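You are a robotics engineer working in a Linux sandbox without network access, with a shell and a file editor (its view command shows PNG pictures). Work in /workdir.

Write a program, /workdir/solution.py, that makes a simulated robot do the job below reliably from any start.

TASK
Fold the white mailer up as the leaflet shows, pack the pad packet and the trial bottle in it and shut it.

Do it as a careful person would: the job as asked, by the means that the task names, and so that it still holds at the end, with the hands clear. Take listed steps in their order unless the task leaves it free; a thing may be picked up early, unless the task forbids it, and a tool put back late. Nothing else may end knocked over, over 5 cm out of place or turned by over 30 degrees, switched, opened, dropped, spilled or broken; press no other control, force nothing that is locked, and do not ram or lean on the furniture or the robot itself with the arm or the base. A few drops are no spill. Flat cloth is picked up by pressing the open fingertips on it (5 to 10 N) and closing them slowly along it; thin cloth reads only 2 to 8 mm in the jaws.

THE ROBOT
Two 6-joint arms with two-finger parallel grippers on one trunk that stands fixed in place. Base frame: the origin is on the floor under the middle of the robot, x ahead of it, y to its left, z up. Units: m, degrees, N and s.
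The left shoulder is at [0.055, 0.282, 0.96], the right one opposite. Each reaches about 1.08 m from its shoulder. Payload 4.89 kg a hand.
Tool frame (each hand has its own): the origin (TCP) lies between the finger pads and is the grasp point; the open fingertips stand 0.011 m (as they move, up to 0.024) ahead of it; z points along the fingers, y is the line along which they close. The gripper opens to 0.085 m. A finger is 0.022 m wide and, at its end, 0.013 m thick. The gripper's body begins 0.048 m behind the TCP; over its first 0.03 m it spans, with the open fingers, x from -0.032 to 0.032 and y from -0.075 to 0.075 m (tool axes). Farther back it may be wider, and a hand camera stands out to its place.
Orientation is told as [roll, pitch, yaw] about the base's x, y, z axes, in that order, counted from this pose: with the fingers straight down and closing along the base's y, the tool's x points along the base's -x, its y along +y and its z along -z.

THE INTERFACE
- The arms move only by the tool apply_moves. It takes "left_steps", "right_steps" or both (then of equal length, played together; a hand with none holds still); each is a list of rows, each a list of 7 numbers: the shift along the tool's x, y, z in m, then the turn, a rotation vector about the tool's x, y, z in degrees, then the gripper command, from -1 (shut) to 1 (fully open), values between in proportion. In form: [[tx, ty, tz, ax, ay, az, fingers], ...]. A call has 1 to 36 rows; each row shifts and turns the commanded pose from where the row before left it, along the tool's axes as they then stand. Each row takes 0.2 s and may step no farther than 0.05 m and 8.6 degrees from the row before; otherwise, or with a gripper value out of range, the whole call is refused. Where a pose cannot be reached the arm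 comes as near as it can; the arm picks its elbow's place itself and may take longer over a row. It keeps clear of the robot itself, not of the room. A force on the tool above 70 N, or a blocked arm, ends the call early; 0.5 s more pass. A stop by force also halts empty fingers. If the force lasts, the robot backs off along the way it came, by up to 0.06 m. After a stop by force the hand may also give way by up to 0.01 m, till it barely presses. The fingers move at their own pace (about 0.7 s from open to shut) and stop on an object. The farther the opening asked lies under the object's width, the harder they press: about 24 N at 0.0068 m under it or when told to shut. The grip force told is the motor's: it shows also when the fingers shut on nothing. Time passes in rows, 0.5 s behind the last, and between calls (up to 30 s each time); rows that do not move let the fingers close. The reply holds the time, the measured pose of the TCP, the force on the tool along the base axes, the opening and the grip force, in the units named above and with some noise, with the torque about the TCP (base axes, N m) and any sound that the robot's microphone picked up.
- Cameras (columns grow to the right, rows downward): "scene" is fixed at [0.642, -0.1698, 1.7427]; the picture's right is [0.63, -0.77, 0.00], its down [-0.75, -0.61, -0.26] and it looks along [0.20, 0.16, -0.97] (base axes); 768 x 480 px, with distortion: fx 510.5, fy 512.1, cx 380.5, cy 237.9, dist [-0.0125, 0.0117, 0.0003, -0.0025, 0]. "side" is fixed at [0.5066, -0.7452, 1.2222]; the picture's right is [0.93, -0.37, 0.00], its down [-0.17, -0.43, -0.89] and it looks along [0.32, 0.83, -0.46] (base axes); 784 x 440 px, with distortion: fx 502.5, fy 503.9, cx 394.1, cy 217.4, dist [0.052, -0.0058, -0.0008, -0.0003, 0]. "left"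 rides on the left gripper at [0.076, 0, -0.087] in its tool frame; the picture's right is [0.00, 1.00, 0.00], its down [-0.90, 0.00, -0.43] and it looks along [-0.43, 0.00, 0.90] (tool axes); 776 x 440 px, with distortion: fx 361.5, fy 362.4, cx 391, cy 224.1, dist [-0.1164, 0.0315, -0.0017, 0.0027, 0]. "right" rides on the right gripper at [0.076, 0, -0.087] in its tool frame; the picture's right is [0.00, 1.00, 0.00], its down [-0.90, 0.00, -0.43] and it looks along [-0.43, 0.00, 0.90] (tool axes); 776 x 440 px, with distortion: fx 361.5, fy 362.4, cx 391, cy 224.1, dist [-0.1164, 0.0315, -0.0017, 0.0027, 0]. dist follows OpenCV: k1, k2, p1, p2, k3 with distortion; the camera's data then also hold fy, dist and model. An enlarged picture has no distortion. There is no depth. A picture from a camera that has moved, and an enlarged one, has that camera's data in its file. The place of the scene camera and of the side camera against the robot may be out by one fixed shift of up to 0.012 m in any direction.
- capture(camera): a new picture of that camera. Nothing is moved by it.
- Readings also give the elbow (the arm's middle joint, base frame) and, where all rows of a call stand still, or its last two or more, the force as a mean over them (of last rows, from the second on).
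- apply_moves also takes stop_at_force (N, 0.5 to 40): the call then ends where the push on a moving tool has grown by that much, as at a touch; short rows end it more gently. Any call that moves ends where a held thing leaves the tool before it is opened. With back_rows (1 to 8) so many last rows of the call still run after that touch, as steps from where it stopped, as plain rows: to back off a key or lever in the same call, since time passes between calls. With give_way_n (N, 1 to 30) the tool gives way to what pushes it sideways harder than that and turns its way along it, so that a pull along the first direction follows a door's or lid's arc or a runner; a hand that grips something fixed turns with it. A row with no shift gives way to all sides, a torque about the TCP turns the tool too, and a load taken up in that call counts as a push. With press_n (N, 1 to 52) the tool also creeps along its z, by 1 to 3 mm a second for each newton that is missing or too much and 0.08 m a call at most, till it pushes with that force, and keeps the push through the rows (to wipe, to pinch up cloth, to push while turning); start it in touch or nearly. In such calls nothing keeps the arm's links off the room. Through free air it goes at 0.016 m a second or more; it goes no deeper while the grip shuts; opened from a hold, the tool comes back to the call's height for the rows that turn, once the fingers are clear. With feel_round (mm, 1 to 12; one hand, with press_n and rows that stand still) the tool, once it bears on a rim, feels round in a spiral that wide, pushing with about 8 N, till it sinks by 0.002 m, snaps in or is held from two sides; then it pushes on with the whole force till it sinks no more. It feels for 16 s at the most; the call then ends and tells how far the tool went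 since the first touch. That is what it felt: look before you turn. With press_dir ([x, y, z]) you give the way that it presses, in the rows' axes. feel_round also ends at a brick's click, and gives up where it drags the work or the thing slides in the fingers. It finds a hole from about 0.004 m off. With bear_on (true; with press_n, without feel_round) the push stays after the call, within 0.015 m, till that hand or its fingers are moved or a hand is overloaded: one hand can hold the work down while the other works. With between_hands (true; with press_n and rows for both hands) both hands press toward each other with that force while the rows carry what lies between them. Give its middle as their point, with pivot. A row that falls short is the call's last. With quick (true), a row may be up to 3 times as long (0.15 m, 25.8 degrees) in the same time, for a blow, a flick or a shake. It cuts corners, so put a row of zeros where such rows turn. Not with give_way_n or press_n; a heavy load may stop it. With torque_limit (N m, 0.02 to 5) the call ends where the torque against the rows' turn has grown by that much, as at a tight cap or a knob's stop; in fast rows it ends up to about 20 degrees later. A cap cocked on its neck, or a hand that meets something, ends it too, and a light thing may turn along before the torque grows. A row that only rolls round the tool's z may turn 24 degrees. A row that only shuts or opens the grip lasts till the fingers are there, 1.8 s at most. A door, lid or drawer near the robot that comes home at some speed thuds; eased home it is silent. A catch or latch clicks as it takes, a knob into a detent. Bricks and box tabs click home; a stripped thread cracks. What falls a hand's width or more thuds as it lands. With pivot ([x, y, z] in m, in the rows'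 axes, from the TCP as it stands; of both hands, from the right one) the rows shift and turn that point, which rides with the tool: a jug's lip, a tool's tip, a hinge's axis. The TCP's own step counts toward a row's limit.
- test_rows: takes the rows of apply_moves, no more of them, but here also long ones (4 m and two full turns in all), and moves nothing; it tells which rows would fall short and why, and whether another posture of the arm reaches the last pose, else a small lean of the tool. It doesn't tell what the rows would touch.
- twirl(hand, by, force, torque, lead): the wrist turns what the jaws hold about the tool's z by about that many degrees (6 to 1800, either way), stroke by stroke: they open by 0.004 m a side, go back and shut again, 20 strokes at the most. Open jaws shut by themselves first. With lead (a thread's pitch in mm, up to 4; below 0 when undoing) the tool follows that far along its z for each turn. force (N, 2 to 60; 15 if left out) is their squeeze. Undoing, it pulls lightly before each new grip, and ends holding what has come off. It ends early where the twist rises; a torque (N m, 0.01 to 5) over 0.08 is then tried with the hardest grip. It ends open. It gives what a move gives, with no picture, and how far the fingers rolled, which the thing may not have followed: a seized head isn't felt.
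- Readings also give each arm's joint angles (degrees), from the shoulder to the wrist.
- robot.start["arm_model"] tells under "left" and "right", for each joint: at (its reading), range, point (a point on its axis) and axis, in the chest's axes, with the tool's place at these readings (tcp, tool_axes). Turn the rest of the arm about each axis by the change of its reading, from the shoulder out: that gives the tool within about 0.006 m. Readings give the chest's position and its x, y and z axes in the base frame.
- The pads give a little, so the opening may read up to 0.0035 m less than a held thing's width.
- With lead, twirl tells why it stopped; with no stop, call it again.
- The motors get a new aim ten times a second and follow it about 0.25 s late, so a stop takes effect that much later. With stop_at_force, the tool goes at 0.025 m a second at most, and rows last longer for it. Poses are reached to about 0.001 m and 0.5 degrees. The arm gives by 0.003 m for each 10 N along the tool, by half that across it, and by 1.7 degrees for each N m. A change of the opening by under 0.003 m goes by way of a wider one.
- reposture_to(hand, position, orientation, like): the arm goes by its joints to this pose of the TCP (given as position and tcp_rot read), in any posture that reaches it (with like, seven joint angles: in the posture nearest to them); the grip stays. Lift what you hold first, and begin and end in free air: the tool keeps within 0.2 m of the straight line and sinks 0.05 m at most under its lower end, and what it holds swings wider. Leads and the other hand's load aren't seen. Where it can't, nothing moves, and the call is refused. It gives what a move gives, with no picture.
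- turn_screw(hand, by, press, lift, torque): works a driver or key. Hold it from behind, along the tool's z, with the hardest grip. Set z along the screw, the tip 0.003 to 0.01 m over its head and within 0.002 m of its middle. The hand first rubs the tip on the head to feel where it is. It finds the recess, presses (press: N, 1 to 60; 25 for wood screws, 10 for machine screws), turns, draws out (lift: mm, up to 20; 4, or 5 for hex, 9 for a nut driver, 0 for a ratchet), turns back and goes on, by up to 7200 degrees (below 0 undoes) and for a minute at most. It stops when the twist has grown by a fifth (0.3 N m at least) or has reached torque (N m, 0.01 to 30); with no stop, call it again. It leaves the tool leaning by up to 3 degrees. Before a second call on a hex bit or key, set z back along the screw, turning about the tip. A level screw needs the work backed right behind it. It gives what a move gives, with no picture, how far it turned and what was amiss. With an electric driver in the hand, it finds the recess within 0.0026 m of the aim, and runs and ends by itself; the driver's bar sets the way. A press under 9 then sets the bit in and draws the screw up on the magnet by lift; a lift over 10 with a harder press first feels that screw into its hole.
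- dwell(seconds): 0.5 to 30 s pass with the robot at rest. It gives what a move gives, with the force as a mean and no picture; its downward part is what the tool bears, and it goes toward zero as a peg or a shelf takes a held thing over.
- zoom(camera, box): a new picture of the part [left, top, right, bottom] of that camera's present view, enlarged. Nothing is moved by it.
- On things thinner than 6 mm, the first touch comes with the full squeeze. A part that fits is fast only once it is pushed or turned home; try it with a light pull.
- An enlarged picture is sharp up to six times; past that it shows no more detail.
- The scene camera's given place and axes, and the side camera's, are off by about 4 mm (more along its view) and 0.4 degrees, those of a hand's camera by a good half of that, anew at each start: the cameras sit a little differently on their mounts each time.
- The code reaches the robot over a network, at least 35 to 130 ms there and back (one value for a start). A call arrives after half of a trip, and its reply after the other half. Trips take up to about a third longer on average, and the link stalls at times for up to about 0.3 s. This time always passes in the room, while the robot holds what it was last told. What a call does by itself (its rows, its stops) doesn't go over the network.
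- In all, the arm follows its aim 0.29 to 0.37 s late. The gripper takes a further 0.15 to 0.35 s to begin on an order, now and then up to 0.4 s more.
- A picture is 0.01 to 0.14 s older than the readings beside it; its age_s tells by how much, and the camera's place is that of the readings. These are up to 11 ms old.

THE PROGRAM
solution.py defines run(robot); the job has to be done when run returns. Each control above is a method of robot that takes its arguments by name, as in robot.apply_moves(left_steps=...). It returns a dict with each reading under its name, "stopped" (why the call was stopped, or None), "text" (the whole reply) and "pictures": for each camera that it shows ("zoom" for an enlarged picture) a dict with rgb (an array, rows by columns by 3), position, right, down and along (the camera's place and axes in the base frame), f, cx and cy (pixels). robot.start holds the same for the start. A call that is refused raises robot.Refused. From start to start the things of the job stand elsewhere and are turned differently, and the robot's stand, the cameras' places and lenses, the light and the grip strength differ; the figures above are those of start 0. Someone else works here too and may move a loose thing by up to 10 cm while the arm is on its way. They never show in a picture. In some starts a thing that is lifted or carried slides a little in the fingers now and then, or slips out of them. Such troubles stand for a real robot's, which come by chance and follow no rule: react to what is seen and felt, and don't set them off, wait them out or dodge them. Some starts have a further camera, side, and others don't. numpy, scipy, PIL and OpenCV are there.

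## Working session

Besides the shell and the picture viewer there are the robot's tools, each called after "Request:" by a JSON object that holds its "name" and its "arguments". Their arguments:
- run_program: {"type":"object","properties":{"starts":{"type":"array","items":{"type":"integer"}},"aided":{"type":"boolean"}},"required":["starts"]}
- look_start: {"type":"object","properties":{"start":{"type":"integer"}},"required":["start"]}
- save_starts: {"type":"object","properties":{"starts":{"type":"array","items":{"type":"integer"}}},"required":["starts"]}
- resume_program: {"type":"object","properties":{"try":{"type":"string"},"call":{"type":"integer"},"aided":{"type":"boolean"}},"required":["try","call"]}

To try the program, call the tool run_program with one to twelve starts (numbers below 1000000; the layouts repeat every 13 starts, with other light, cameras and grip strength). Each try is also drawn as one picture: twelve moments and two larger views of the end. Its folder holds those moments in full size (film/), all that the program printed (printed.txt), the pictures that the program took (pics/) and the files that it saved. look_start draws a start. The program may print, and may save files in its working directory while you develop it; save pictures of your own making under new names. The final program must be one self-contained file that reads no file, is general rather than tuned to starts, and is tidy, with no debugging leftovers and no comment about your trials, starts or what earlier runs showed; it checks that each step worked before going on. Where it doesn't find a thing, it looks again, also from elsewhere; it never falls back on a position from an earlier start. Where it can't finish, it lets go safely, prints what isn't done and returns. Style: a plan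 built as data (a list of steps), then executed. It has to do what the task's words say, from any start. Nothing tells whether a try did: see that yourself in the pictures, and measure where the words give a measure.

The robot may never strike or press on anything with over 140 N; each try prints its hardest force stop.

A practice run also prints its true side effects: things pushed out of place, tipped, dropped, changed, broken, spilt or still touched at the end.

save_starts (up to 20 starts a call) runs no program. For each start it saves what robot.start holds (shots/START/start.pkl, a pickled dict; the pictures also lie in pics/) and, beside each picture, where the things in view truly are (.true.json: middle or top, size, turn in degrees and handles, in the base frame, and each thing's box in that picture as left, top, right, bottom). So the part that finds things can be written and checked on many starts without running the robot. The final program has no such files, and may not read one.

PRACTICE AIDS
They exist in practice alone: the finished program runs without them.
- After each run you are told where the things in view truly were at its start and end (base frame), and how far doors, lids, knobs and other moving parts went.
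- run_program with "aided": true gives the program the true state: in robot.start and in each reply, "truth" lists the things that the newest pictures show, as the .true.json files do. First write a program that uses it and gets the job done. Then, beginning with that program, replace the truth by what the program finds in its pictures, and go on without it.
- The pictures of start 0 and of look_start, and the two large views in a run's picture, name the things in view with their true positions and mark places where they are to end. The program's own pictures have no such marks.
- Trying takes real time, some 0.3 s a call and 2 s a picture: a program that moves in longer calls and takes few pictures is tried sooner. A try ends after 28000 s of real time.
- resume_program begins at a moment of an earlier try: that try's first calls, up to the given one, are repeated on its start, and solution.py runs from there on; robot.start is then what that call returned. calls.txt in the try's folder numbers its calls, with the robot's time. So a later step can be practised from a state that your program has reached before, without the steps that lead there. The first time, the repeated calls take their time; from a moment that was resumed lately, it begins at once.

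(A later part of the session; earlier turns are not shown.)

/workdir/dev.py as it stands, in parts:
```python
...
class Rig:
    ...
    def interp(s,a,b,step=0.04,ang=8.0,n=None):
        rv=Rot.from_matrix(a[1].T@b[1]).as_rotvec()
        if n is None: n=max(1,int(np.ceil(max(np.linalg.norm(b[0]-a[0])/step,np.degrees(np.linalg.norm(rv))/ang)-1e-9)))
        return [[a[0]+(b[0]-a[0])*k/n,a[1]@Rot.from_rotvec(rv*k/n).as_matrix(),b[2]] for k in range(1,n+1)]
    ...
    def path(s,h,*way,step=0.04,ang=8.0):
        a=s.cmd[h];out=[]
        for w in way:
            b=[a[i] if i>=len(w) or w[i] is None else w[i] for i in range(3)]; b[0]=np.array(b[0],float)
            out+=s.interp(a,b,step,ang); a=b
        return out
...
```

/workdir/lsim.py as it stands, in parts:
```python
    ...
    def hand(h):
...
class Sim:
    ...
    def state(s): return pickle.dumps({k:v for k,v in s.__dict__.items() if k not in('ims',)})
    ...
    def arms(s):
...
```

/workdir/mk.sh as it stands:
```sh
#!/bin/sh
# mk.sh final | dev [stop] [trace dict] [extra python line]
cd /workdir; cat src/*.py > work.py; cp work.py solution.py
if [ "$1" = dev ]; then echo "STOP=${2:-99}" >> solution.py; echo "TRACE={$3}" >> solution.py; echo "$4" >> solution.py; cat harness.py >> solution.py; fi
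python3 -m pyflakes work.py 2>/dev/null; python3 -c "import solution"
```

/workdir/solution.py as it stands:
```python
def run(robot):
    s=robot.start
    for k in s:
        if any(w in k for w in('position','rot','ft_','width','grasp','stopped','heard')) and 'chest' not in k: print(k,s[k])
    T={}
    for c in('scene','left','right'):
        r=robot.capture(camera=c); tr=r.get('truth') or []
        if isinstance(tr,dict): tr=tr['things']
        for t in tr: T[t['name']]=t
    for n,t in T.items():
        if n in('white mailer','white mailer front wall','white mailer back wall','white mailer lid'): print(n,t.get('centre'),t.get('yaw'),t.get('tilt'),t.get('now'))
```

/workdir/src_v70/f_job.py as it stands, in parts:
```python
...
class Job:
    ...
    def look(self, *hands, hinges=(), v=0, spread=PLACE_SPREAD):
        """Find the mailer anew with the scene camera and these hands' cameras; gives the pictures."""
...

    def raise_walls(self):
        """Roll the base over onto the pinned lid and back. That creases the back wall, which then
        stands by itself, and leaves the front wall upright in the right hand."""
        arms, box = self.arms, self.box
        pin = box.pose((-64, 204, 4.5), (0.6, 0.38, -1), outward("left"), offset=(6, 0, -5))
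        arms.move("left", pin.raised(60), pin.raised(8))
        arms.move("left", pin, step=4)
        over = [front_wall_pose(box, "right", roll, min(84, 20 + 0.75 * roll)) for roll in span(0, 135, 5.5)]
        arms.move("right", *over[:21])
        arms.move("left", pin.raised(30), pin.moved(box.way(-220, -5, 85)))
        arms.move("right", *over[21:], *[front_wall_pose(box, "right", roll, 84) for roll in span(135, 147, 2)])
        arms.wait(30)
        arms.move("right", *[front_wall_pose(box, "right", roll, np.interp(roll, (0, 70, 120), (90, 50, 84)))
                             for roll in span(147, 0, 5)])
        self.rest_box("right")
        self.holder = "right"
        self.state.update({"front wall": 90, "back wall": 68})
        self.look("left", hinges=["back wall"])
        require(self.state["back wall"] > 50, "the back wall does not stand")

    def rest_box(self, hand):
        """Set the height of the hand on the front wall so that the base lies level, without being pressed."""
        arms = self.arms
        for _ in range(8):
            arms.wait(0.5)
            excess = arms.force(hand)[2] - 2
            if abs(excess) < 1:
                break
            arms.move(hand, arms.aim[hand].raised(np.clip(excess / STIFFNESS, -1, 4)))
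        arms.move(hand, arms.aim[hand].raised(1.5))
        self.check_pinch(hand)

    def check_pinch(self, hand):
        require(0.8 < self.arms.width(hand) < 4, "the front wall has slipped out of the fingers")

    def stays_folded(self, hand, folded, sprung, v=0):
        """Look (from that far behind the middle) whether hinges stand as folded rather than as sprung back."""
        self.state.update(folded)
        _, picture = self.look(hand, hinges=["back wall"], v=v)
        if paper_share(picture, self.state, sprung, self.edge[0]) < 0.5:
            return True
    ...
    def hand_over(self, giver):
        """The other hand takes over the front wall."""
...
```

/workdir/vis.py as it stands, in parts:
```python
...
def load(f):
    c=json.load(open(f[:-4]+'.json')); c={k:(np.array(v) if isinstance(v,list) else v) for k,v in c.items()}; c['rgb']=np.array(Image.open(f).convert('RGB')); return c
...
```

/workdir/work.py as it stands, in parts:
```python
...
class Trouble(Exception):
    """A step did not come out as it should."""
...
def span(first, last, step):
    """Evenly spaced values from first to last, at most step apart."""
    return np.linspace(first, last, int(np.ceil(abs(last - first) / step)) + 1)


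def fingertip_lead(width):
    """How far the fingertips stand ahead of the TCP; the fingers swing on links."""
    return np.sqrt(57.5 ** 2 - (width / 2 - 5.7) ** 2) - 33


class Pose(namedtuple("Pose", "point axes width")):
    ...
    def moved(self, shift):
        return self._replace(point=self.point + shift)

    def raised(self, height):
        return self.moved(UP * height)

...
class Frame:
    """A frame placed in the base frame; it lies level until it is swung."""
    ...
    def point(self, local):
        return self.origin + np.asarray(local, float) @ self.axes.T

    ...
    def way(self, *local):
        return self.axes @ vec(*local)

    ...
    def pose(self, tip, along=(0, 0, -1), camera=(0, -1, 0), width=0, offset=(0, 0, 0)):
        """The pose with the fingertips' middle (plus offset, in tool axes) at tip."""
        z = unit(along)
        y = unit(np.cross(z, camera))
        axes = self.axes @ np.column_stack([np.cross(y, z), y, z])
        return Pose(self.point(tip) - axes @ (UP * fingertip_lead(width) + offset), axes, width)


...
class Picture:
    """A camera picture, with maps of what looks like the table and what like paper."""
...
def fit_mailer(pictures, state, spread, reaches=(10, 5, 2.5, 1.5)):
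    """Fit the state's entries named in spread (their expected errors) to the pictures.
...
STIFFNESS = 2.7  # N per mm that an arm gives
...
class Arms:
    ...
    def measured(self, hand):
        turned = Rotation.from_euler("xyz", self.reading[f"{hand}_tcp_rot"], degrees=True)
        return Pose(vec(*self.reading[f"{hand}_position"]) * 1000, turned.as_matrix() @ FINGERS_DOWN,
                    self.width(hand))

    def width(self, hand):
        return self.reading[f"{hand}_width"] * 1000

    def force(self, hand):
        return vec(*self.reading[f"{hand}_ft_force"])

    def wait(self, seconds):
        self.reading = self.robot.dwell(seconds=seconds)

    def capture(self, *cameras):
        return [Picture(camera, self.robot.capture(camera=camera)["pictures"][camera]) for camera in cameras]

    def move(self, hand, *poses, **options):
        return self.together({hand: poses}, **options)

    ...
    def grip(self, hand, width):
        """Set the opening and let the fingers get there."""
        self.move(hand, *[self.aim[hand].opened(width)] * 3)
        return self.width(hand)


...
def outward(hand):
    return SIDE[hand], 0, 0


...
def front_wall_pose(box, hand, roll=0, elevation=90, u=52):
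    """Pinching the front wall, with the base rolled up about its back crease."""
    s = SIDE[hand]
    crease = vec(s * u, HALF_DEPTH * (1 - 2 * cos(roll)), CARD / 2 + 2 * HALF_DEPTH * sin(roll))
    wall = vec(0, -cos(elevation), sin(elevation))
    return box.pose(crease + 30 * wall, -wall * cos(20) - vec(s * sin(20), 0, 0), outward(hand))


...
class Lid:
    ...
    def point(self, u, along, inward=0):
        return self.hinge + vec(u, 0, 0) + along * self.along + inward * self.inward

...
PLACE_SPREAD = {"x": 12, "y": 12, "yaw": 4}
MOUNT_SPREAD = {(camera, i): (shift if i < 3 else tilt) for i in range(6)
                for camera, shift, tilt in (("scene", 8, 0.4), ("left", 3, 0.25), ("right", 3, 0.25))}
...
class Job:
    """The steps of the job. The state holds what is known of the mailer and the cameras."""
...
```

Request:
{"name": "resume_program", "arguments": {"try": "070_start3003", "call": 92, "aided": true}}

```text
start 3003: the program ran to its end; ended at 158 s after 3 calls; force stops 0; side effects: mailer is still touched; mailer front is still touched; mailer right front ear is still touched; picture: runs/075_start3003/film.png
truly, at the start (base frame, m): white mailer middle [0.729, -0.036, 0.741], turned -55.0 degrees; pad packet middle [0.858, 0.331, 0.749], turned 96.0 degrees; white mailer inside top [0.732, -0.034, 0.742], turned -55.0 degrees; trial bottle middle [0.777, -0.315, 0.75], turned 146.0 degrees; white mailer right front ear middle [0.721, -0.172, 0.741], turned to -0.0 degrees (shut 90.0, open 0.0); white mailer right inner wall middle [0.835, -0.189, 0.741], turned to 0.0 degrees (shut 90.0, open 0.0); white mailer right wall top middle [0.815, -0.162, 0.741], turned to 0.0 degrees (shut 90.0, open 0.0); white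 mailer right outer wall middle [0.796, -0.133, 0.741], turned to -0.0 degrees (shut 90.0, open 0.0); white mailer front wall middle [0.659, -0.085, 0.741], turned to 0.0 degrees (shut 90.0, open 0.0); white mailer right back ear middle [0.859, -0.077, 0.741], turned to 0.0 degrees (shut 90.0, open 0.0); white mailer left front ear middle [0.599, 0.004, 0.741], turned to -0.0 degrees (shut 90.0, open 0.0); white mailer back wall middle [0.799, 0.012, 0.741], turned to -0.0 degrees (shut 90.0, open 0.0); white mailer right lid wing middle [0.927, -0.023, 0.741], turned to 0.0 degrees (shut 90.0, open 0.0); white mailer left outer wall middle [0.662, 0.061, 0.741], turned to -0.0 degrees (shut 90.0, open 0.0)
truly, at the end (base frame, m): white mailer middle [0.655, 0.006, 0.756], turned -90.0 degrees; pad packet middle [0.858, 0.38, 0.749], turned -179.0 degrees; white mailer inside top [0.659, 0.006, 0.756], turned -90.0 degrees; trial bottle middle [0.775, -0.38, 0.75], turned -180.0 degrees; white mailer right front ear middle [0.603, -0.102, 0.798], turned to 0.0 degrees (shut 90.0, open 0.0); white mailer front wall middle [0.603, 0.005, 0.801], turned to 75.6 degrees (shut 90.0, open 0.0); white mailer right outer wall middle [0.655, -0.112, 0.755], turned to 1.2 degrees (shut 90.0, open 0.0); white mailer right wall top middle [0.655, -0.146, 0.755], turned to 0.6 degrees (shut 90.0, open 0.0); white mailer right inner wall middle [0.656, -0.18, 0.755], turned to -0.1 degrees (shut 90.0, open 0.0); white mailer right back ear middle [0.731, -0.101, 0.759], turned to 1.1 degrees (shut 90.0, open 0.0); white mailer back wall middle [0.732, 0.006, 0.761], turned to 50.6 degrees (shut 90.0, open 0.0); white mailer left front ear middle [0.603, 0.112, 0.801], turned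 to 0.1 degrees (shut 90.0, open 0.0); white mailer left lid wing middle [0.801, 0.107, 0.813], turned to 1.1 degrees (shut 90.0, open 0.0); white mailer left outer wall middle [0.654, 0.124, 0.758], turned to -0.1 degrees (shut 90.0, open 0.0); white mailer right lid wing middle [0.802, -0.096, 0.809], turned to 0.1 degrees (shut 90.0, open 0.0); white mailer lid middle [0.801, 0.006, 0.81], turned to -0.3 degrees (shut 90.0, open 0.0)
truly, parts that move: white mailer right front ear turns from 90 (shut) to 0 (open) degrees: -0 at the start, -0.1 to 1.2 on the way, 0 at the end; white mailer right inner wall turns from 90 (shut) to 0 (open) degrees: 0 at the start, -0.1 to 0 on the way, -0.1 at the end; white mailer right wall top turns from 90 (shut) to 0 (open) degrees: 0 at the start, 0 to 0.7 on the way, 0.6 at the end; white mailer right outer wall turns from 90 (shut) to 0 (open) degrees: -0 at the start, -1.1 to 1.2 on the way, 1.2 at the end; white mailer front wall turns from 90 (shut) to 0 (open) degrees: 0 at the start, -26.3 to 76.3 on the way, 75.6 at the end; white mailer right back ear turns from 90 (shut) to 0 (open) degrees: 0 at the start, 0 to 2 on the way, 1.1 at the end; white mailer left front ear turns from 90 (shut) to 0 (open) degrees: -0 at the start, -0 to 0.1 on the way, 0.1 at the end; white mailer back wall turns from 90 (shut) to 0 (open) degrees: -0 at the start, -0 to 109.4 on the way, 50.6 at the end
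stopped None
left_position [0.8457, 0.2875, 0.8501]
left_tcp_rot [23.4, -27.4, -100.4]
left_ft_force [0.1, 0.0, 0.2]
left_ft_torque [-0.01, 0.0, -0.03]
left_width 0.0
left_grasp_force 20.2
left_joint angles [-9.7, 44.0, 0.0, 84.8, 144.4, 57.8, -99.8]
left_elbow [0.3513, 0.4616, 1.2666]
right_position [0.6032, -0.0632, 0.7941]
right_tcp_rot [0.1, -20.0, 90.5]
right_ft_force [1.0, 0.1, 1.1]
right_ft_torque [-0.07, -0.14, -0.01]
right_width 0.0021
right_grasp_force 18.6
white mailer [0.655, 0.006, 0.756] -90.0 15 None
white mailer front wall [0.603, 0.005, 0.801] None None 75.6
white mailer back wall [0.732, 0.006, 0.761] None None 50.6
white mailer lid [0.801, 0.006, 0.81] None None -0.3
```

Request:
{"name": "resume_program", "arguments": {"try": "070_start3003", "call": 77, "aided": true}}

```text
start 3003: the program ran to its end; ended at 96 s after 3 calls; force stops 0; side effects: none; picture: runs/076_start3003/film.png
truly, at the start (base frame, m): white mailer middle [0.729, -0.036, 0.741], turned -55.0 degrees; pad packet middle [0.858, 0.331, 0.749], turned 96.0 degrees; white mailer inside top [0.732, -0.034, 0.742], turned -55.0 degrees; trial bottle middle [0.777, -0.315, 0.75], turned 146.0 degrees; white mailer right front ear middle [0.721, -0.172, 0.741], turned to -0.0 degrees (shut 90.0, open 0.0); white mailer right inner wall middle [0.835, -0.189, 0.741], turned to 0.0 degrees (shut 90.0, open 0.0); white mailer right wall top middle [0.815, -0.162, 0.741], turned to 0.0 degrees (shut 90.0, open 0.0); white mailer right outer wall middle [0.796, -0.133, 0.741], turned to -0.0 degrees (shut 90.0, open 0.0); white mailer front wall middle [0.659, -0.085, 0.741], turned to 0.0 degrees (shut 90.0, open 0.0); white mailer right back ear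 middle [0.859, -0.077, 0.741], turned to 0.0 degrees (shut 90.0, open 0.0); white mailer left front ear middle [0.599, 0.004, 0.741], turned to -0.0 degrees (shut 90.0, open 0.0); white mailer back wall middle [0.799, 0.012, 0.741], turned to -0.0 degrees (shut 90.0, open 0.0); white mailer right lid wing middle [0.927, -0.023, 0.741], turned to 0.0 degrees (shut 90.0, open 0.0); white mailer left outer wall middle [0.662, 0.061, 0.741], turned to -0.0 degrees (shut 90.0, open 0.0)
truly, at the end (base frame, m): white mailer middle [0.651, 0.003, 0.741], turned -92.0 degrees; pad packet middle [0.858, 0.38, 0.749], turned -179.0 degrees; white mailer inside top [0.655, 0.003, 0.742], turned -92.0 degrees; trial bottle middle [0.775, -0.38, 0.75], turned -180.0 degrees; white mailer right inner wall middle [0.646, -0.183, 0.741], turned to -0.0 degrees (shut 90.0, open 0.0); white mailer left inner wall middle [0.657, 0.189, 0.741], turned to 0.0 degrees (shut 90.0, open 0.0); white mailer right wall top middle [0.647, -0.149, 0.741], turned to 0.8 degrees (shut 90.0, open 0.0); white mailer left wall top middle [0.656, 0.155, 0.741], turned to 0.0 degrees (shut 90.0, open 0.0); white mailer left outer wall middle [0.655, 0.121, 0.741], turned to -0.0 degrees (shut 90.0, open 0.0); white mailer right outer wall middle [0.648, -0.115, 0.741], turned to 0.0 degrees (shut 90.0, open 0.0); white mailer right back ear middle [0.732, -0.107, 0.741], turned to -0.0 degrees (shut 90.0, open 0.0); white mailer left front ear middle [0.571, 0.113, 0.741], turned to 0.1 degrees (shut 90.0, open 0.0); white mailer left back ear middle [0.739, 0.107, 0.741], turned to -0.0 degrees (shut 90.0, open 0.0); white mailer right front ear middle [0.564, -0.101, 0.741], turned to 0.1 degrees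 (shut 90.0, open 0.0); white mailer right lid wing middle [0.819, -0.104, 0.741], turned to 0.1 degrees (shut 90.0, open 0.0); white mailer left lid wing middle [0.825, 0.099, 0.741], turned to 0.1 degrees (shut 90.0, open 0.0)
truly, parts that move: white mailer right front ear turns from 90 (shut) to 0 (open) degrees: -0 at the start, -0 to 0.1 on the way, 0.1 at the end; white mailer right inner wall turns from 90 (shut) to 0 (open) degrees: 0 at the start, 0 to 0 on the way, -0 at the end; white mailer right wall top turns from 90 (shut) to 0 (open) degrees: 0 at the start, 0 to 1.2 on the way, 0.8 at the end; white mailer right outer wall turns from 90 (shut) to 0 (open) degrees: -0 at the start, -0 to -0 on the way, 0 at the end; white mailer front wall turns from 90 (shut) to 0 (open) degrees: 0 at the start, 0 to 0.1 on the way, 0.1 at the end; white mailer right back ear turns from 90 (shut) to 0 (open) degrees: 0 at the start, 0 to 0.1 on the way, -0 at the end; white mailer left front ear turns from 90 (shut) to 0 (open) degrees: -0 at the start, -0 to 0.1 on the way, 0.1 at the end; white mailer back wall turns from 90 (shut) to 0 (open) degrees: -0 at the start, -0 to -0 on the way, 0 at the end
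stopped None
left_position [0.6553, 0.1842, 0.997]
left_tcp_rot [0.0, 0.1, -89.8]
left_ft_force [-0.4, 0.4, -0.3]
left_ft_torque [-0.02, 0.01, 0.0]
left_width 0.0851
left_grasp_force 0.1
left_joint angles [9.6, 21.0, 0.0, 86.4, 107.4, 90.1, -80.2]
left_elbow [0.2106, 0.3899, 1.3547]
right_position [0.6552, -0.1848, 0.9953]
right_tcp_rot [0.3, 0.1, 90.0]
right_ft_force [-0.1, 0.3, -0.8]
right_ft_torque [0.0, 0.03, 0.01]
right_width 0.0853
right_grasp_force 0.1
white mailer [0.651, 0.003, 0.741] -92.0 0 None
```

```bash
cd /workdir; cat src/b_vision.py
```

```text
# ---------------------------------------------------------------- seeing

TABLE_GUESS = 740
MAP_CORNER, MAP_CELL, MAP_SHAPE = vec(300, -760), 2, (520, 760)


class Picture:
    """A camera picture, with maps of what looks like the table and what like paper."""

    def __init__(self, camera, data):
        self.camera, self.data = camera, data
        self.place = np.array(data["position"]) * 1000
        self.axes = np.array([data["right"], data["down"], data["along"]], float)
        rgb = cv2.GaussianBlur(np.asarray(data["rgb"], np.float32), (0, 0), 0.7)
        warmth = np.log((rgb[..., 0] + 2) / (rgb[..., 2] + 2))
        self.coolness = cv2.GaussianBlur(-warmth, (0, 0), 1)
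        warmest = np.percentile(warmth[rgb[..., 0] > 50], 92)
        brown = np.clip((warmth - warmest + 0.5) / 0.3, 0, 1) * (rgb[..., 2] < 245)
        table = np.median(rgb[(brown > 0.9) & (rgb[..., 0] > 35)], 0)
        red, self.light = rgb[..., 0] / table[0], rgb[..., 2] / table[2]
        self.brown = (brown * (red > 0.26)).astype(np.float32)
        self.paper = (1 - self.brown) * np.clip((self.light - 1) / 0.6, 0, 1)
        self.backdrop = np.maximum(red > 0.45, brown * (red > 0.11)).astype(np.float32)

    def project(self, points, state):
        """Pixels of base-frame points; the state holds each camera's mounting error."""
        error = vec(*(state.get((self.camera, i), 0) for i in range(6)))
        local = (points - self.place) @ self.axes.T - error[:3]
        local = local - np.cross(np.radians(error[3:]), local)
        depth = np.maximum(local[..., 2], 1)
        x, y = np.clip(local[..., 0] / depth, -2, 2), np.clip(local[..., 1] / depth, -2, 2)
        k1, k2, p1, p2, k3 = self.data.get("dist", np.zeros(5))
        r = x * x + y * y
        bend = 1 + r * (k1 + r * (k2 + r * k3))
        x, y = (x * bend + 2 * p1 * x * y + p2 * (r + 2 * x * x),
                y * bend + p1 * (r + 2 * y * y) + 2 * p2 * x * y)
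        return np.stack([self.data["cx"] + self.data["f"] * x,
                         self.data["cy"] + self.data.get("fy", self.data["f"]) * y], -1)

    def scale(self, points):
        """Pixels per mm at these points."""
        return self.data["f"] / np.linalg.norm(points - self.place, axis=-1)

    def shows(self, pixels, margin=4):
        return ((pixels > margin) & (pixels < vec(*self.light.shape[::-1]) - 1 - margin)).all(-1)

    @staticmethod
    def sample(layer, pixels):
        grid = pixels.reshape(len(pixels), -1, 2).astype(np.float32)
        return cv2.remap(layer, grid, None, cv2.INTER_LINEAR).reshape(pixels.shape[:-1])

    def from_above(self, layer, height, state):
        """A layer laid out on a level map at that height; rows run along x, columns along y."""
        cells = MAP_CORNER + np.moveaxis(np.indices(MAP_SHAPE), 0, -1) * MAP_CELL
        return self.sample(layer, self.project(np.dstack([cells, np.full(MAP_SHAPE, height)]), state))

    def find_steps(self, layer, pixels, normals, reach):
        """Along each normal, where the layer drops most steeply, and by how much."""
        offsets = np.arange(-np.ceil(reach) - 2, np.ceil(reach) + 2.1, 0.5)
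        profile = self.sample(layer, pixels[:, None] + normals[:, None] * offsets[:, None])
        drop = profile[:, :-4] - profile[:, 4:]
        best = drop[:, 1:-1].argmax(1) + 1
        before, peak, after = (drop[np.arange(len(best)), best + i] for i in (-1, 0, 1))
        finer = np.clip((after - before) / np.maximum(4 * peak - 2 * before - 2 * after, 1e-6), -0.5, 0.5)
        return pixels + normals * (offsets[best + 2] + finer / 2)[:, None], peak


def rim_points(picture, placed):
    """The rims of all panels, on the faces that the camera sees, and their outward normals."""
    points, normals = [], []
    for name, (axes, shift) in placed.items():
        face = axes[:, 2] * np.sign((picture.place - shift) @ axes[:, 2]) * CARD / 2
        points.append(RIMS[name][0] @ axes.T + shift + face)
        normals.append(RIMS[name][1] @ axes.T)
    return np.concatenate(points), np.concatenate(normals)


RIM_OWNER = np.concatenate([[name] * len(RIMS[name][0]) for name in PANELS])


def fill_panels(shape, pixels):
    """A mask of the panels, given the pixel of each rim point."""
    mask = np.zeros(shape, np.float32)
    for name in PANELS:
        cv2.fillPoly(mask, [np.round(pixels[RIM_OWNER == name] * 8).astype(np.int32)], 1, shift=3)
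    return mask


def silhouette(picture, state):
    return fill_panels(picture.light.shape, picture.project(rim_points(picture, place_panels(state))[0], state))


def match_outline(picture, state, reach):
    """Pair the mailer's expected silhouette with paper edges within reach (mm).

    Gives the rim points' indices, the edges' pixels and normals, and which of them were found.
    """
    points, outward = rim_points(picture, place_panels(state))
    pixels = picture.project(points, state)
    tangent = np.concatenate([np.gradient(pixels[RIM_OWNER == name], axis=0) for name in PANELS])
    normals = tangent[:, ::-1] * (1, -1) / (np.linalg.norm(tangent, axis=1)[:, None] + 1e-9)
    normals *= np.sign(((picture.project(points + outward, state) - pixels) * normals).sum(1))[:, None]
    cover = fill_panels(picture.light.shape, pixels)
    index = np.flatnonzero(picture.shows(pixels, 8)
                           & (picture.sample(cover, pixels + 3 * normals) < 0.01)
                           & (picture.sample(cover, pixels + 6 * normals) < 0.01)
                           & (picture.sample(cover, pixels - 3 * normals) > 0.99))
    if not len(index):
        return index, np.zeros((0, 2)), np.zeros((0, 2)), np.zeros(0, bool)
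    pixels, normals = pixels[index], normals[index]
    reach = max(2, reach * np.median(picture.scale(points[index])))

    def beside(layer, edges, distance):
        return picture.sample(layer, edges + distance * normals)

    edges, drop = picture.find_steps(picture.light, pixels, normals, reach)
    lit = ((drop > 0.15) & (beside(picture.backdrop, edges, 4) > 0.8)
           & (beside(picture.brown, edges, -3) < 0.6) & (beside(picture.light, edges, -3) > 0.8))
    # Paper in shade is no lighter than the table, and differs from it only in hue.
    hues = picture.find_steps(picture.coolness, pixels, normals, reach)[0]
    shaded = ((beside(picture.coolness, hues, -4) - beside(picture.coolness, hues, 4) > 0.12)
              & (beside(picture.brown, hues, 5) > 0.8) & (abs(beside(picture.light, hues, -4) - 0.9) < 0.35))
    edges[shaded] = hues[shaded]
    return index, edges, normals, (lit | shaded) & picture.shows(edges)


def fit_mailer(pictures, state, spread, reaches=(10, 5, 2.5, 1.5)):
    """Fit the state's entries named in spread (their expected errors) to the pictures.

    Gives the new state and the share of the expected silhouette that the pictures bear out.
    """
    prior, sigma = vec(*(state.get(key, 0) for key in spread)), vec(*spread.values())
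    values = prior

    def misses(values):
        trial = {**state, **dict(zip(spread, values))}
        placed = place_panels(trial)
        return np.concatenate([
            ((picture.project(rim_points(picture, placed)[0][index], trial) - edges) * normals).sum(1)[found]
            for picture, (index, edges, normals, found) in zip(pictures, matches)])

    for reach in reaches:
        matches = [match_outline(picture, state, reach) for picture in pictures]
        soft = 0.3 + reach / 5
        for _ in range(3):
            miss = misses(values)
            slope = np.column_stack([misses(values + step) - miss for step in np.diag(sigma) * 0.01]) * 100
            weighted = slope.T / (1 + (miss / soft) ** 2)
            values = values - sigma * np.linalg.solve(
                weighted @ slope + np.eye(len(sigma)), weighted @ miss + (values - prior) / sigma)
        state = {**state, **dict(zip(spread, values))}
    expected = sum(len(match[0]) for match in matches)
    return state, (abs(misses(values)) < 1.5).sum() / max(expected, 60)


def search_mailer(picture, state, yaws):
    """The place and the yaw at which the mailer's silhouette fits the paper in a picture best."""
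    cell, radius, border = 2 * MAP_CELL, 70, 24
    evidence = np.pad(picture.from_above(picture.paper - picture.brown, state["z"], state)[::2, ::2], border)
    best = (-np.inf,)
    for yaw in yaws:
        trial = {**state, "yaw": yaw}
        middle = frame_of(trial).point(BALANCE_POINT)
        points = rim_points(picture, place_panels(trial))[0] - picture.place
        cast = picture.place + points * (middle[2] - picture.place[2]) / points[:, 2:]
        shape = fill_panels((2 * radius + 1,) * 2, (cast - middle)[:, 1::-1] / cell + radius)
        ring = cv2.dilate(shape, np.ones((11, 11))) - shape
        score = cv2.matchTemplate(evidence, shape / shape.sum() - ring / ring.sum(), cv2.TM_CCORR)
        spot = MAP_CORNER + (vec(*np.unravel_index(score.argmax(), score.shape)) + radius - border) * cell
        best = max(best, (score.max(), yaw, *(spot - middle[:2] + (state["x"], state["y"]))))
    return {**state, "yaw": best[1], "x": best[2], "y": best[3]}


def paper_share(picture, state, angles, edge):
    """How much of the table (beyond x = edge) paper hides where panels would stick out at these hinge angles."""
    extra = silhouette(picture, {**state, **angles}) > cv2.dilate(silhouette(picture, state), np.ones((7, 7)))
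    beyond = int((edge - MAP_CORNER[0]) / MAP_CELL) + 5
    paper, table = (picture.from_above(layer * extra, state["z"], state)[beyond:].sum()
                    for layer in (picture.paper, picture.brown))
    return paper / max(paper + table, 1)


def detail_inside(picture, state, hand):
    """How much fine detail shows in that hand's half of the open box. Its bare floor has next to none."""
    spots = [(SIDE[hand] * u, v, GOODS_HEIGHT) for u in span(12, 52, 2) for v in span(-32, 32, 2)]
    detail = abs(picture.light / cv2.GaussianBlur(picture.light + 1e-3, (0, 0), 4) - 1)
    return picture.sample(detail, picture.project(frame_of(state).point(spots), state)).mean()


def held_ends(picture, state, pose):
    """How far a held thing stands out from the fingers' middle, toward the hand's camera and away from it."""
    distances, ends = span(10, 80, 0.5), []
    for way, height in ((1, 3), (-1, GOODS_HEIGHT - 3)):
        depth = fingertip_lead(pose.width) + GRIP_HEIGHT - height
        line = pose.point + np.array([(way * distance, 0, depth) for distance in distances]) @ pose.axes.T
        ends.append(distances[np.argmax(picture.sample(picture.brown, picture.project(line, state)) > 0.5)])
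    return ends


def find_edge(pictures, state):
    """The table's front edge: its x at y = 0 and its slant. None if too little of it shows."""
    steps = 0
    for picture in pictures:
        behind, before = (cv2.blur(picture.from_above(layer, state["z"], state), (1, 5))
                          for layer in (picture.brown, 1 - picture.brown))
        steps = steps + np.roll(behind, -3, 0) * np.roll(before, 3, 0)
    best = (0,)
    for slant in span(-8, 8, 0.5):
        slope = np.tan(np.radians(slant))
        shear = np.array([[1, 0, 0], [slope, 1, slope * MAP_CORNER[1] / MAP_CELL]])
        lengths = cv2.warpAffine(steps, shear, MAP_SHAPE[::-1]).sum(1) * MAP_CELL
        best = max(best, (lengths.max(), MAP_CORNER[0] + lengths.argmax() * MAP_CELL, slant))
    return best[1:] if best[0] > 250 else None


def find_goods(picture, state):
    """The things to be packed that lie free on the table, by name, each as a frame with u along it."""
    height = state["z"] + GOODS_HEIGHT / 2
    known = np.maximum(picture.brown, cv2.dilate(silhouette(picture, state), np.ones((5, 5))))
    table = picture.from_above(known, height, state)
    things = cv2.morphologyEx((table < 0.5).astype(np.uint8), cv2.MORPH_OPEN, np.ones((3, 3)))
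    found = {}
    for contour in cv2.findContours(things, cv2.RETR_LIST, cv2.CHAIN_APPROX_NONE)[0]:
        cells = contour[:, 0, ::-1]
        if not 2500 < cv2.contourArea(contour) * MAP_CELL ** 2 < 9000 or cv2.contourArea(contour, True) > 0:
            continue
        points = np.column_stack([MAP_CORNER + cells * MAP_CELL, np.full(len(cells), height)])
        _, (a, b), yaw = cv2.minAreaRect(points[:, :2].astype(np.float32))
        frame = Frame(0, 0, state["z"], yaw if a > b else yaw + 90)
        bounds = np.percentile(frame.local(points), (3, 97), axis=0)
        sight = bounds - frame.local(picture.place)
        bounds += vec(1, -1)[:, None] * (abs(sight / sight[:, 2:]) * GOODS_HEIGHT * 0.35 - MAP_CELL / 2)
        middle, size = frame.point(bounds.mean(0)), (bounds[1] - bounds[0])[:2]
        misfit, name = min((np.linalg.norm(size - wanted), name) for name, wanted in GOODS.items())
        if misfit < found.get(name, (14,))[0]:
            found[name] = misfit, Frame(*middle[:2], state["z"], frame.yaw)
    return {name: frame for name, (_, frame) in found.items()}
```

```bash
cd /workdir; cp solution_v70.py solution.py; cat runs/070_start3003/pics/088_left.json | head -c 900; echo; cat > tmp/r3003.py <<'E'
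import sys,glob,json; sys.path.insert(0,'/workdir')
from work import *
from PIL import Image
np.set_printoptions(suppress=True,precision=1)
def P(n,run='070_start3003'):
    f=glob.glob(f'/workdir/runs/{run}/pics/{n:03d}_*.png')[0]; d=json.load(open(f[:-4]+'.json')); d['rgb']=np.array(Image.open(f).convert('RGB'))
    return Picture(f.split('_')[-1][:-4],d)
if __name__=='__main__':
    s={'x':729,'y':-36,'z':739.9,'yaw':-55}
    s,q=fit_mailer([P(n) for n in(14,15,18,19,20,22,23)],s,{**PLACE_SPREAD,**MOUNT_SPREAD}); print(q,{k:round(v,1) for k,v in s.items()})
    show=lambda s:np.array([s[k] for k in('x','y','yaw')])
    for ns,st in (((69,70,71),(729,-36,-55)),((78,79,80),(667,-9,-83)),((87,88,89),(655,0,-90)),((87,88,89),(667,-9,-83))):
        t,q=fit_mailer([P(n) for n in ns],{**s,**dict(zip(('x','y','yaw'),st))},PLACE_SPREAD); print(ns,q,show(t))
    t,q=fit_mailer([P(n) for n in (95,96)],{**t,'front wall':20},PLACE_SPREAD); print(q,show(t))
E
python3 tmp/r3003.py
```

```text
{"position": [0.653, 0.2603, 1.083], "right": [1.0, 0.0015, 0.0019], "down": [0.0005, -0.9035, 0.4285], "along": [0.0023, -0.4285, -0.9035], "f": 361.5, "cx": 391.0, "cy": 224.1, "fy": 362.4, "dist": [-0.1164, 0.0315, -0.0017, 0.0027, 0], "model": "radial", "age_s": 0.049}
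0.8594391244870041 {'x': np.float64(728.7), 'y': np.float64(-36.2), 'z': 739.9, 'yaw': np.float64(-55.3), ('scene', 0): np.float64(-2.1), ('left', 0): np.float64(-1.0), ('right', 0): np.float64(1.2), ('scene', 1): np.float64(8.3), ('left', 1): np.float64(0.8), ('right', 1): np.float64(1.7), ('scene', 2): np.float64(5.4), ('left', 2): np.float64(2.6), ('right', 2): np.float64(0.8), ('scene', 3): np.float64(-0.1), ('left', 3): np.float64(0.0), ('right', 3): np.float64(-0.2), ('scene', 4): np.float64(0.1), ('left', 4): np.float64(0.1), ('right', 4): np.float64(0.1), ('scene', 5): np.float64(0.4), ('left', 5): np.float64(0.0), ('right', 5): np.float64(0.0)}
(69, 70, 71) 0.8127286027798098 [728.4 -36.1 -55.3]
(78, 79, 80) 0.8033503277494537 [669.2 -11.4 -82.6]
(87, 88, 89) 0.8191101385849745 [657.4  -2.4 -89.3]
(87, 88, 89) 0.8186453022578296 [657.4  -2.4 -89.3]
0.7782656421514819 [662.9  -0.4 -89.2]
```

```bash
cd /workdir; grep -l "FAILED" runs/*/log.txt | wc -l; grep -h "FAILED" runs/0[4-7]*/log.txt | cut -c1-110 | sort | uniq -c | sort -rn | head -30; ls -d runs/* | wc -l
```

```text
3
      1 FAILED Trouble('the table is not felt under the blank') [('calibrate', 'self.feel_table()'), ('feel_table', 'r
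      1 FAILED Trouble('the pad packet is not seen') [('pack', 'require(attempt and filled, f"the {name} is not seen")
      1 FAILED Trouble('a move was stopped: stopped in row 1 (left hand): the force on the tool passed its limit at 70
147
```

```bash
cd /workdir; cp work.py solution.py; cat >> solution.py <<'E'
def run(robot):
    np.set_printoptions(suppress=True,precision=1)
    job=Job(robot); job.state.update(x=657.4,y=-2.4,z=739.9,yaw=-89.3); arms,box=job.arms,job.box
    over = [front_wall_pose(box, "right", roll, min(84, 20 + 0.75 * roll)) for roll in span(0, 135, 5.5)]
    arms.aim['right']=over[0]; arms.aim_weight['right']=1000
    def show(tag):
        T={}
        for c in('scene','left','right'):
            tr=robot.capture(camera=c).get('truth') or []
            if isinstance(tr,dict): tr=tr['things']
            for t in tr: T[t['name']]=t
        m=arms.measured('right'); tip=m.point+m.axes[:,2]*fingertip_lead(0); w=T.get('white mailer front wall'); b=T.get('white mailer back wall')
        print(tag,'F',arms.force('right'),'w %.1f'%arms.width('right'),'wall-tip',w and (np.array(w['centre'])*1000-tip)@m.axes,w and w['now'],b and (b['centre'],b['now']))
    show(0)
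    for i in range(0,21,3):
        arms.move('right',*over[i:i+3]); show(i+3)
E
```

```text
(no output)
```

Request:
{"name": "resume_program", "arguments": {"try": "070_start3003", "call": 85, "aided": true}}

```text
start 3003: the program ran to its end; ended at 120 s after 31 calls; force stops 0; side effects: mailer front is still touched; mailer right front ear is still touched; mailer lid is still touched; picture: runs/077_start3003/film.png
truly, at the start (base frame, m): white mailer middle [0.729, -0.036, 0.741], turned -55.0 degrees; pad packet middle [0.858, 0.331, 0.749], turned 96.0 degrees; white mailer inside top [0.732, -0.034, 0.742], turned -55.0 degrees; trial bottle middle [0.777, -0.315, 0.75], turned 146.0 degrees; white mailer right front ear middle [0.721, -0.172, 0.741], turned to -0.0 degrees (shut 90.0, open 0.0); white mailer right inner wall middle [0.835, -0.189, 0.741], turned to 0.0 degrees (shut 90.0, open 0.0); white mailer right wall top middle [0.815, -0.162, 0.741], turned to 0.0 degrees (shut 90.0, open 0.0); white mailer right outer wall middle [0.796, -0.133, 0.741], turned to -0.0 degrees (shut 90.0, open 0.0); white mailer front wall middle [0.659, -0.085, 0.741], turned to 0.0 degrees (shut 90.0, open 0.0); white mailer right back ear middle [0.859, -0.077, 0.741], turned to 0.0 degrees (shut 90.0, open 0.0); white mailer left front ear middle [0.599, 0.004, 0.741], turned to -0.0 degrees (shut 90.0, open 0.0); white mailer back wall middle [0.799, 0.012, 0.741], turned to -0.0 degrees (shut 90.0, open 0.0); white mailer right lid wing middle [0.927, -0.023, 0.741], turned to 0.0 degrees (shut 90.0, open 0.0); white mailer left outer wall middle [0.662, 0.061, 0.741], turned to -0.0 degrees (shut 90.0, open 0.0)
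truly, at the end (base frame, m): white mailer middle [0.728, 0.004, 0.799], turned -90.0 degrees; pad packet middle [0.858, 0.38, 0.749], turned -179.0 degrees; white mailer inside top [0.728, 0.004, 0.795], turned -90.0 degrees; trial bottle middle [0.775, -0.38, 0.75], turned -180.0 degrees; white mailer right front ear middle [0.739, -0.101, 0.883], turned to 1.2 degrees (shut 90.0, open 0.0); white mailer left lid wing middle [0.831, 0.104, 0.741], turned to 1.5 degrees (shut 90.0, open 0.0); white mailer front wall middle [0.739, 0.006, 0.882], turned to -20.9 degrees (shut 90.0, open 0.0); white mailer lid middle [0.83, 0.002, 0.743], turned to 4.4 degrees (shut 90.0, open 0.0); white mailer tuck flap middle [0.911, 0.002, 0.743], turned to 0.1 degrees (shut 90.0, open 0.0); white mailer right outer wall middle [0.727, -0.114, 0.802], turned to -0.2 degrees (shut 90.0, open 0.0); white mailer left back ear middle [0.744, 0.11, 0.743], turned to 1.0 degrees (shut 90.0, open 0.0); white mailer right wall top middle [0.727, -0.148, 0.803], turned to 0.7 degrees (shut 90.0, open 0.0); white mailer back wall middle [0.745, 0.003, 0.745], turned to 101.2 degrees (shut 90.0, open 0.0); white mailer left outer wall middle [0.729, 0.122, 0.797], turned to 0.3 degrees (shut 90.0, open 0.0); white mailer right inner wall middle [0.727, -0.182, 0.803], turned to -0.1 degrees (shut 90.0, open 0.0); white mailer right back ear middle [0.743, -0.104, 0.748], turned to 0.0 degrees (shut 90.0, open 0.0)
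truly, parts that move: white mailer right front ear turns from 90 (shut) to 0 (open) degrees: -0 at the start, -0 to 1.4 on the way, 1.2 at the end; white mailer right inner wall turns from 90 (shut) to 0 (open) degrees: 0 at the start, -0.1 to 0 on the way, -0.1 at the end; white mailer right wall top turns from 90 (shut) to 0 (open) degrees: 0 at the start, 0 to 0.7 on the way, 0.7 at the end; white mailer right outer wall turns from 90 (shut) to 0 (open) degrees: -0 at the start, -0.2 to -0 on the way, -0.2 at the end; white mailer front wall turns from 90 (shut) to 0 (open) degrees: 0 at the start, -20.9 to 19.7 on the way, -20.9 at the end; white mailer right back ear turns from 90 (shut) to 0 (open) degrees: 0 at the start, 0 to 0 on the way, 0 at the end; white mailer left front ear turns from 90 (shut) to 0 (open) degrees: -0 at the start, -0 to 0.1 on the way, 0.1 at the end; white mailer back wall turns from 90 (shut) to 0 (open) degrees: -0 at the start, -0 to 101.2 on the way, 101.2 at the end
0 F [1.  0.1 1.8] w 2.1 wall-tip [-58.8  -0.7  19.6] 19.7 ([0.742, 0.003, 0.741], -0.0)
3 F [-1.8 -0.5 -0.1] w 2.1 wall-tip [-58.6  -0.9  20. ] 19.1 ([0.742, 0.003, 0.743], 6.3)
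6 F [-4.8 -2.5  1.8] w 2.1 wall-tip [-58.9  -0.2  19.2] 18.3 ([0.744, 0.004, 0.745], 16.2)
9 F [-1.8 -1.1  0.8] w 2.1 wall-tip [-59.1  -0.3  19.7] 12.2 ([0.745, 0.004, 0.743], 39.4)
12 F [-0.5 -2.1  1. ] w 2.1 wall-tip [-59.8  -0.4   9.5] 11.4 ([0.746, 0.003, 0.748], 42.2)
15 F [-0.7 -1.2  1.3] w 2.5 wall-tip [-60.7  -0.5   9.7] 4.7 ([0.746, 0.003, 0.747], 64.9)
18 F [-0.4 -2.8  1.2] w 2.5 wall-tip [-60.1  -0.3   9.7] -5.4 ([0.745, 0.003, 0.746], 84.7)
21 F [-1.4 -2.8  1.4] w 2.5 wall-tip [-59.8  -0.2   9.9] -20.9 ([0.745, 0.003, 0.745], 101.2)
```

```bash
cd /workdir; cat tmp/sub.py; python3 - <<'E'
import glob,re,numpy as np
v=[];F=[]
for f in glob.glob('runs/06[0-9]*/log.txt'):
    t=open(f).read(); m=re.search(r'== 5 raise.*?(?=== 6)',t,re.S)
    if m:
        a=re.findall(r"'back wall': (\d+)\}.*Bw=(\d+)",m.group(0))
        if a: v.append(tuple(map(int,a[-1])))
        F.append([float(x.split()[-1]) for x in re.findall(r"force \d+ \[.*?\] \[(.*?)\]",m.group(0))])
print(sorted(v)); print(F)
E
```

```text
def sub(f,a,b):
    f='/workdir/src/'+f; s=open(f).read(); assert s.count(a)==1,(f,a,s.count(a)); open(f,'w').write(s.replace(a,b))
[(65, 66), (65, 66), (65, 67), (65, 67), (66, 67), (66, 67), (66, 67), (66, 67), (66, 67), (66, 67), (66, 67), (66, 67), (66, 67), (66, 68), (67, 67), (67, 68), (67, 68), (67, 68), (67, 68), (67, 68), (67, 68), (67, 68), (67, 68), (67, 68), (67, 68), (67, 68), (67, 68), (68, 68), (68, 68), (69, 69)]
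[[15.7, 15.1, 15.3], [18.9, 17.7, 20.9], [], [15.0, 15.6, 17.4], [14.8], [16.4, 14.9], [16.8], [], [14.9, 16.8], [14.1, 14.4], [], [], [14.3, 13.9], [17.2, 16.9, 16.6], [], [17.2, 15.8, 19.2], [], [15.1, 15.7, 17.7], [], [15.6, 14.8, 14.0], [15.6, 15.2, 16.2], [14.3], [17.1, 15.4, 16.8], [15.5, 14.8, 14.5], [14.4, 16.1], [14.1], [14.2, 13.9], [14.3, 15.4], [], [15.3, 15.8, 15.1]]
```

```bash
cd /workdir; python3 - <<'E'
import sys; sys.path.insert(0,'tmp')
from sub import sub
s=open('src/f_job.py').read()
a=s.index('    def raise_walls(self):'); b=s.index('    def check_pinch(self, hand):')
new='''    def raise_walls(self):
        """Crease the back wall until it stands by itself, and end with the front wall upright in the right hand.
        If that has slid far in the fingers, pass it to the left hand and back for a new grip."""
        for _ in range(3):
            self.roll_over()
            self.rest_box("right")
            self.holder = "right"
            self.state.update({"front wall": 90, "back wall": 68})
            self.look("left", hinges=["back wall"])
            if not -6 < self.arms.aim["right"].point[2] - front_wall_pose(self.box, "right").point[2] < 16:
                self.hand_over("right")
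                self.hand_over("left")
            if self.state["back wall"] > 58:
                return
        raise Trouble("the back wall does not stand")

    def roll_over(self):
        """Roll the base over onto the pinned lid and back, with the back crease borne down on the table."""
        arms, box = self.arms, self.box
        lid_down = self.state.get("back wall", 0)

        def rolled(roll):
            elevation = np.clip(20 + 0.75 * roll, self.state["front wall"] - 0.8 * roll, 84)
            return front_wall_pose(box, "right", roll, elevation)

        pin = box.pose((-64, 204, 4.5), (0.6, 0.38, -1), outward("left"), offset=(6, 0, -5))
        arms.move("right", *map(rolled, span(0, lid_down, 5.5)[1:]))
        arms.move("left", pin.raised(60), pin.raised(8))
        arms.move("left", pin, step=4)
        arms.move("right", *map(rolled, span(lid_down, 108, 5.5)))
        rise = self.bear_down("right", 7, 24)
        arms.move("left", pin.raised(30), pin.moved(box.way(-220, -5, 85)))
        arms.move("right", *[rolled(roll).raised(rise) for roll in (*span(113, 135, 5.5), *span(135, 147, 2))])
        arms.wait(30)
        arms.move("right", *[front_wall_pose(box, "right", roll, np.interp(roll, (0, 70, 120), (90, 50, 84)))
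                             .raised(rise) for roll in span(147, 0, 5)])

    def bear_down(self, hand, least, most):
        """Set the height of the hand on the front wall so that the table pushes back with a force in that
        range; gives how far the hand rose for it."""
        arms, rise = self.arms, 0
        for _ in range(14):
            arms.wait(0.5)
            self.check_pinch(hand)
            force = arms.force(hand)[2]
            if least < force < most:
                break
            step = np.clip((force - (least + most) / 2) / STIFFNESS, -4, 4)
            arms.move(hand, arms.aim[hand].raised(step))
            rise += step
        return rise

    def rest_box(self, hand):
        """Let the base lie level under the hand on the front wall, without being pressed."""
        self.bear_down(hand, 5, 24)
        self.bear_down(hand, 1, 3)
        self.arms.move(hand, self.arms.aim[hand].raised(1.5))

'''
open('src/f_job.py','w').write(s[:a]+new+s[b:])
E
./mk.sh final; cat >> solution.py <<'E'
import sys; sys.path.insert(0,'/workdir/tmp')
def run(robot):
    import r3003
    np.set_printoptions(suppress=True,precision=1)
    job=Job(robot); arms=job.arms
    job.state={'x':729,'y':-36,'z':739.9,'yaw':-55}
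    job.state=fit_mailer([r3003.P(n) for n in(14,15,18,19,20,22,23)],job.state,{**PLACE_SPREAD,**MOUNT_SPREAD})[0]
    job.state.update({'x':657.4,'y':-2.4,'yaw':-89.3,'front wall':20}); job.bench=Frame(655.3,0,739.9,-90)
    arms.aim['right']=front_wall_pose(job.box,'right',0,20); arms.aim_weight['right']=1000
    bd=Job.bear_down
    def b(s,*a): r=bd(s,*a); print('bear',a,round(r,1),arms.force('right')); return r
    Job.bear_down=b
    job.raise_walls(); print(job.state['back wall'],arms.aim["right"].point[2] - front_wall_pose(job.box, "right").point[2])
E
```

```text
(no output)
```

Request:
{"name": "resume_program", "arguments": {"try": "070_start3003", "call": 83, "aided": false}}

```text
start 3003: the program ran to its end; ended at 166 s after 18 calls; force stops 0; side effects: mailer front is still touched; mailer right front ear is still touched; picture: runs/078_start3003/film.png
truly, at the start (base frame, m): white mailer middle [0.729, -0.036, 0.741], turned -55.0 degrees; pad packet middle [0.858, 0.331, 0.749], turned 96.0 degrees; white mailer inside top [0.732, -0.034, 0.742], turned -55.0 degrees; trial bottle middle [0.777, -0.315, 0.75], turned 146.0 degrees; white mailer right front ear middle [0.721, -0.172, 0.741], turned to -0.0 degrees (shut 90.0, open 0.0); white mailer right inner wall middle [0.835, -0.189, 0.741], turned to 0.0 degrees (shut 90.0, open 0.0); white mailer right wall top middle [0.815, -0.162, 0.741], turned to 0.0 degrees (shut 90.0, open 0.0); white mailer right outer wall middle [0.796, -0.133, 0.741], turned to -0.0 degrees (shut 90.0, open 0.0); white mailer front wall middle [0.659, -0.085, 0.741], turned to 0.0 degrees (shut 90.0, open 0.0); white mailer right back ear middle [0.859, -0.077, 0.741], turned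 to 0.0 degrees (shut 90.0, open 0.0); white mailer left front ear middle [0.599, 0.004, 0.741], turned to -0.0 degrees (shut 90.0, open 0.0); white mailer back wall middle [0.799, 0.012, 0.741], turned to -0.0 degrees (shut 90.0, open 0.0); white mailer right lid wing middle [0.927, -0.023, 0.741], turned to 0.0 degrees (shut 90.0, open 0.0); white mailer left outer wall middle [0.662, 0.061, 0.741], turned to -0.0 degrees (shut 90.0, open 0.0)
truly, at the end (base frame, m): white mailer middle [0.655, 0.009, 0.742], turned -89.0 degrees; pad packet middle [0.858, 0.38, 0.749], turned -179.0 degrees; white mailer inside top [0.659, 0.009, 0.743], turned -89.0 degrees; trial bottle middle [0.775, -0.38, 0.75], turned -180.0 degrees; white mailer right front ear middle [0.604, -0.099, 0.773], turned to 1.3 degrees (shut 90.0, open 0.0); white mailer front wall middle [0.602, 0.008, 0.774], turned to 89.8 degrees (shut 90.0, open 0.0); white mailer right outer wall middle [0.657, -0.109, 0.742], turned to 0.5 degrees (shut 90.0, open 0.0); white mailer right wall top middle [0.657, -0.143, 0.743], turned to 0.7 degrees (shut 90.0, open 0.0); white mailer right back ear middle [0.722, -0.097, 0.769], turned to 0.3 degrees (shut 90.0, open 0.0); white mailer right inner wall middle [0.658, -0.177, 0.743], turned to -0.0 degrees (shut 90.0, open 0.0); white mailer back wall middle [0.721, 0.01, 0.771], turned to 67.8 degrees (shut 90.0, open 0.0); white mailer right lid wing middle [0.756, -0.091, 0.849], turned to 0.2 degrees (shut 90.0, open 0.0); white mailer lid middle [0.754, 0.01, 0.848], turned to -0.4 degrees (shut 90.0, open 0.0); white mailer left front ear middle [0.601, 0.115, 0.772], turned to 0.8 degrees (shut 90.0, open 0.0); white mailer left lid wing middle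 [0.753, 0.112, 0.849], turned to 0.7 degrees (shut 90.0, open 0.0); white mailer left outer wall middle [0.654, 0.127, 0.742], turned to 0.5 degrees (shut 90.0, open 0.0)
truly, parts that move: white mailer right front ear turns from 90 (shut) to 0 (open) degrees: -0 at the start, -0 to 1.4 on the way, 1.3 at the end; white mailer right inner wall turns from 90 (shut) to 0 (open) degrees: 0 at the start, -0.1 to 0 on the way, -0 at the end; white mailer right wall top turns from 90 (shut) to 0 (open) degrees: 0 at the start, 0 to 0.8 on the way, 0.7 at the end; white mailer right outer wall turns from 90 (shut) to 0 (open) degrees: -0 at the start, -3.9 to 0.6 on the way, 0.5 at the end; white mailer front wall turns from 90 (shut) to 0 (open) degrees: 0 at the start, -69.4 to 90.4 on the way, 89.8 at the end; white mailer right back ear turns from 90 (shut) to 0 (open) degrees: 0 at the start, -3.5 to 0.3 on the way, 0.3 at the end; white mailer left front ear turns from 90 (shut) to 0 (open) degrees: -0 at the start, -0 to 0.8 on the way, 0.8 at the end; white mailer back wall turns from 90 (shut) to 0 (open) degrees: -0 at the start, -0 to 145.1 on the way, 67.8 at the end
bear ('right', 7, 24) -4.0 [ 0.9 -6.7  8. ]
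bear ('right', 5, 24) 0 [-1.4 -0.8  9.2]
bear ('right', 1, 3) 3.1 [0.2 0.3 2.6]
67.14839951959762 0.5733943495495168
```

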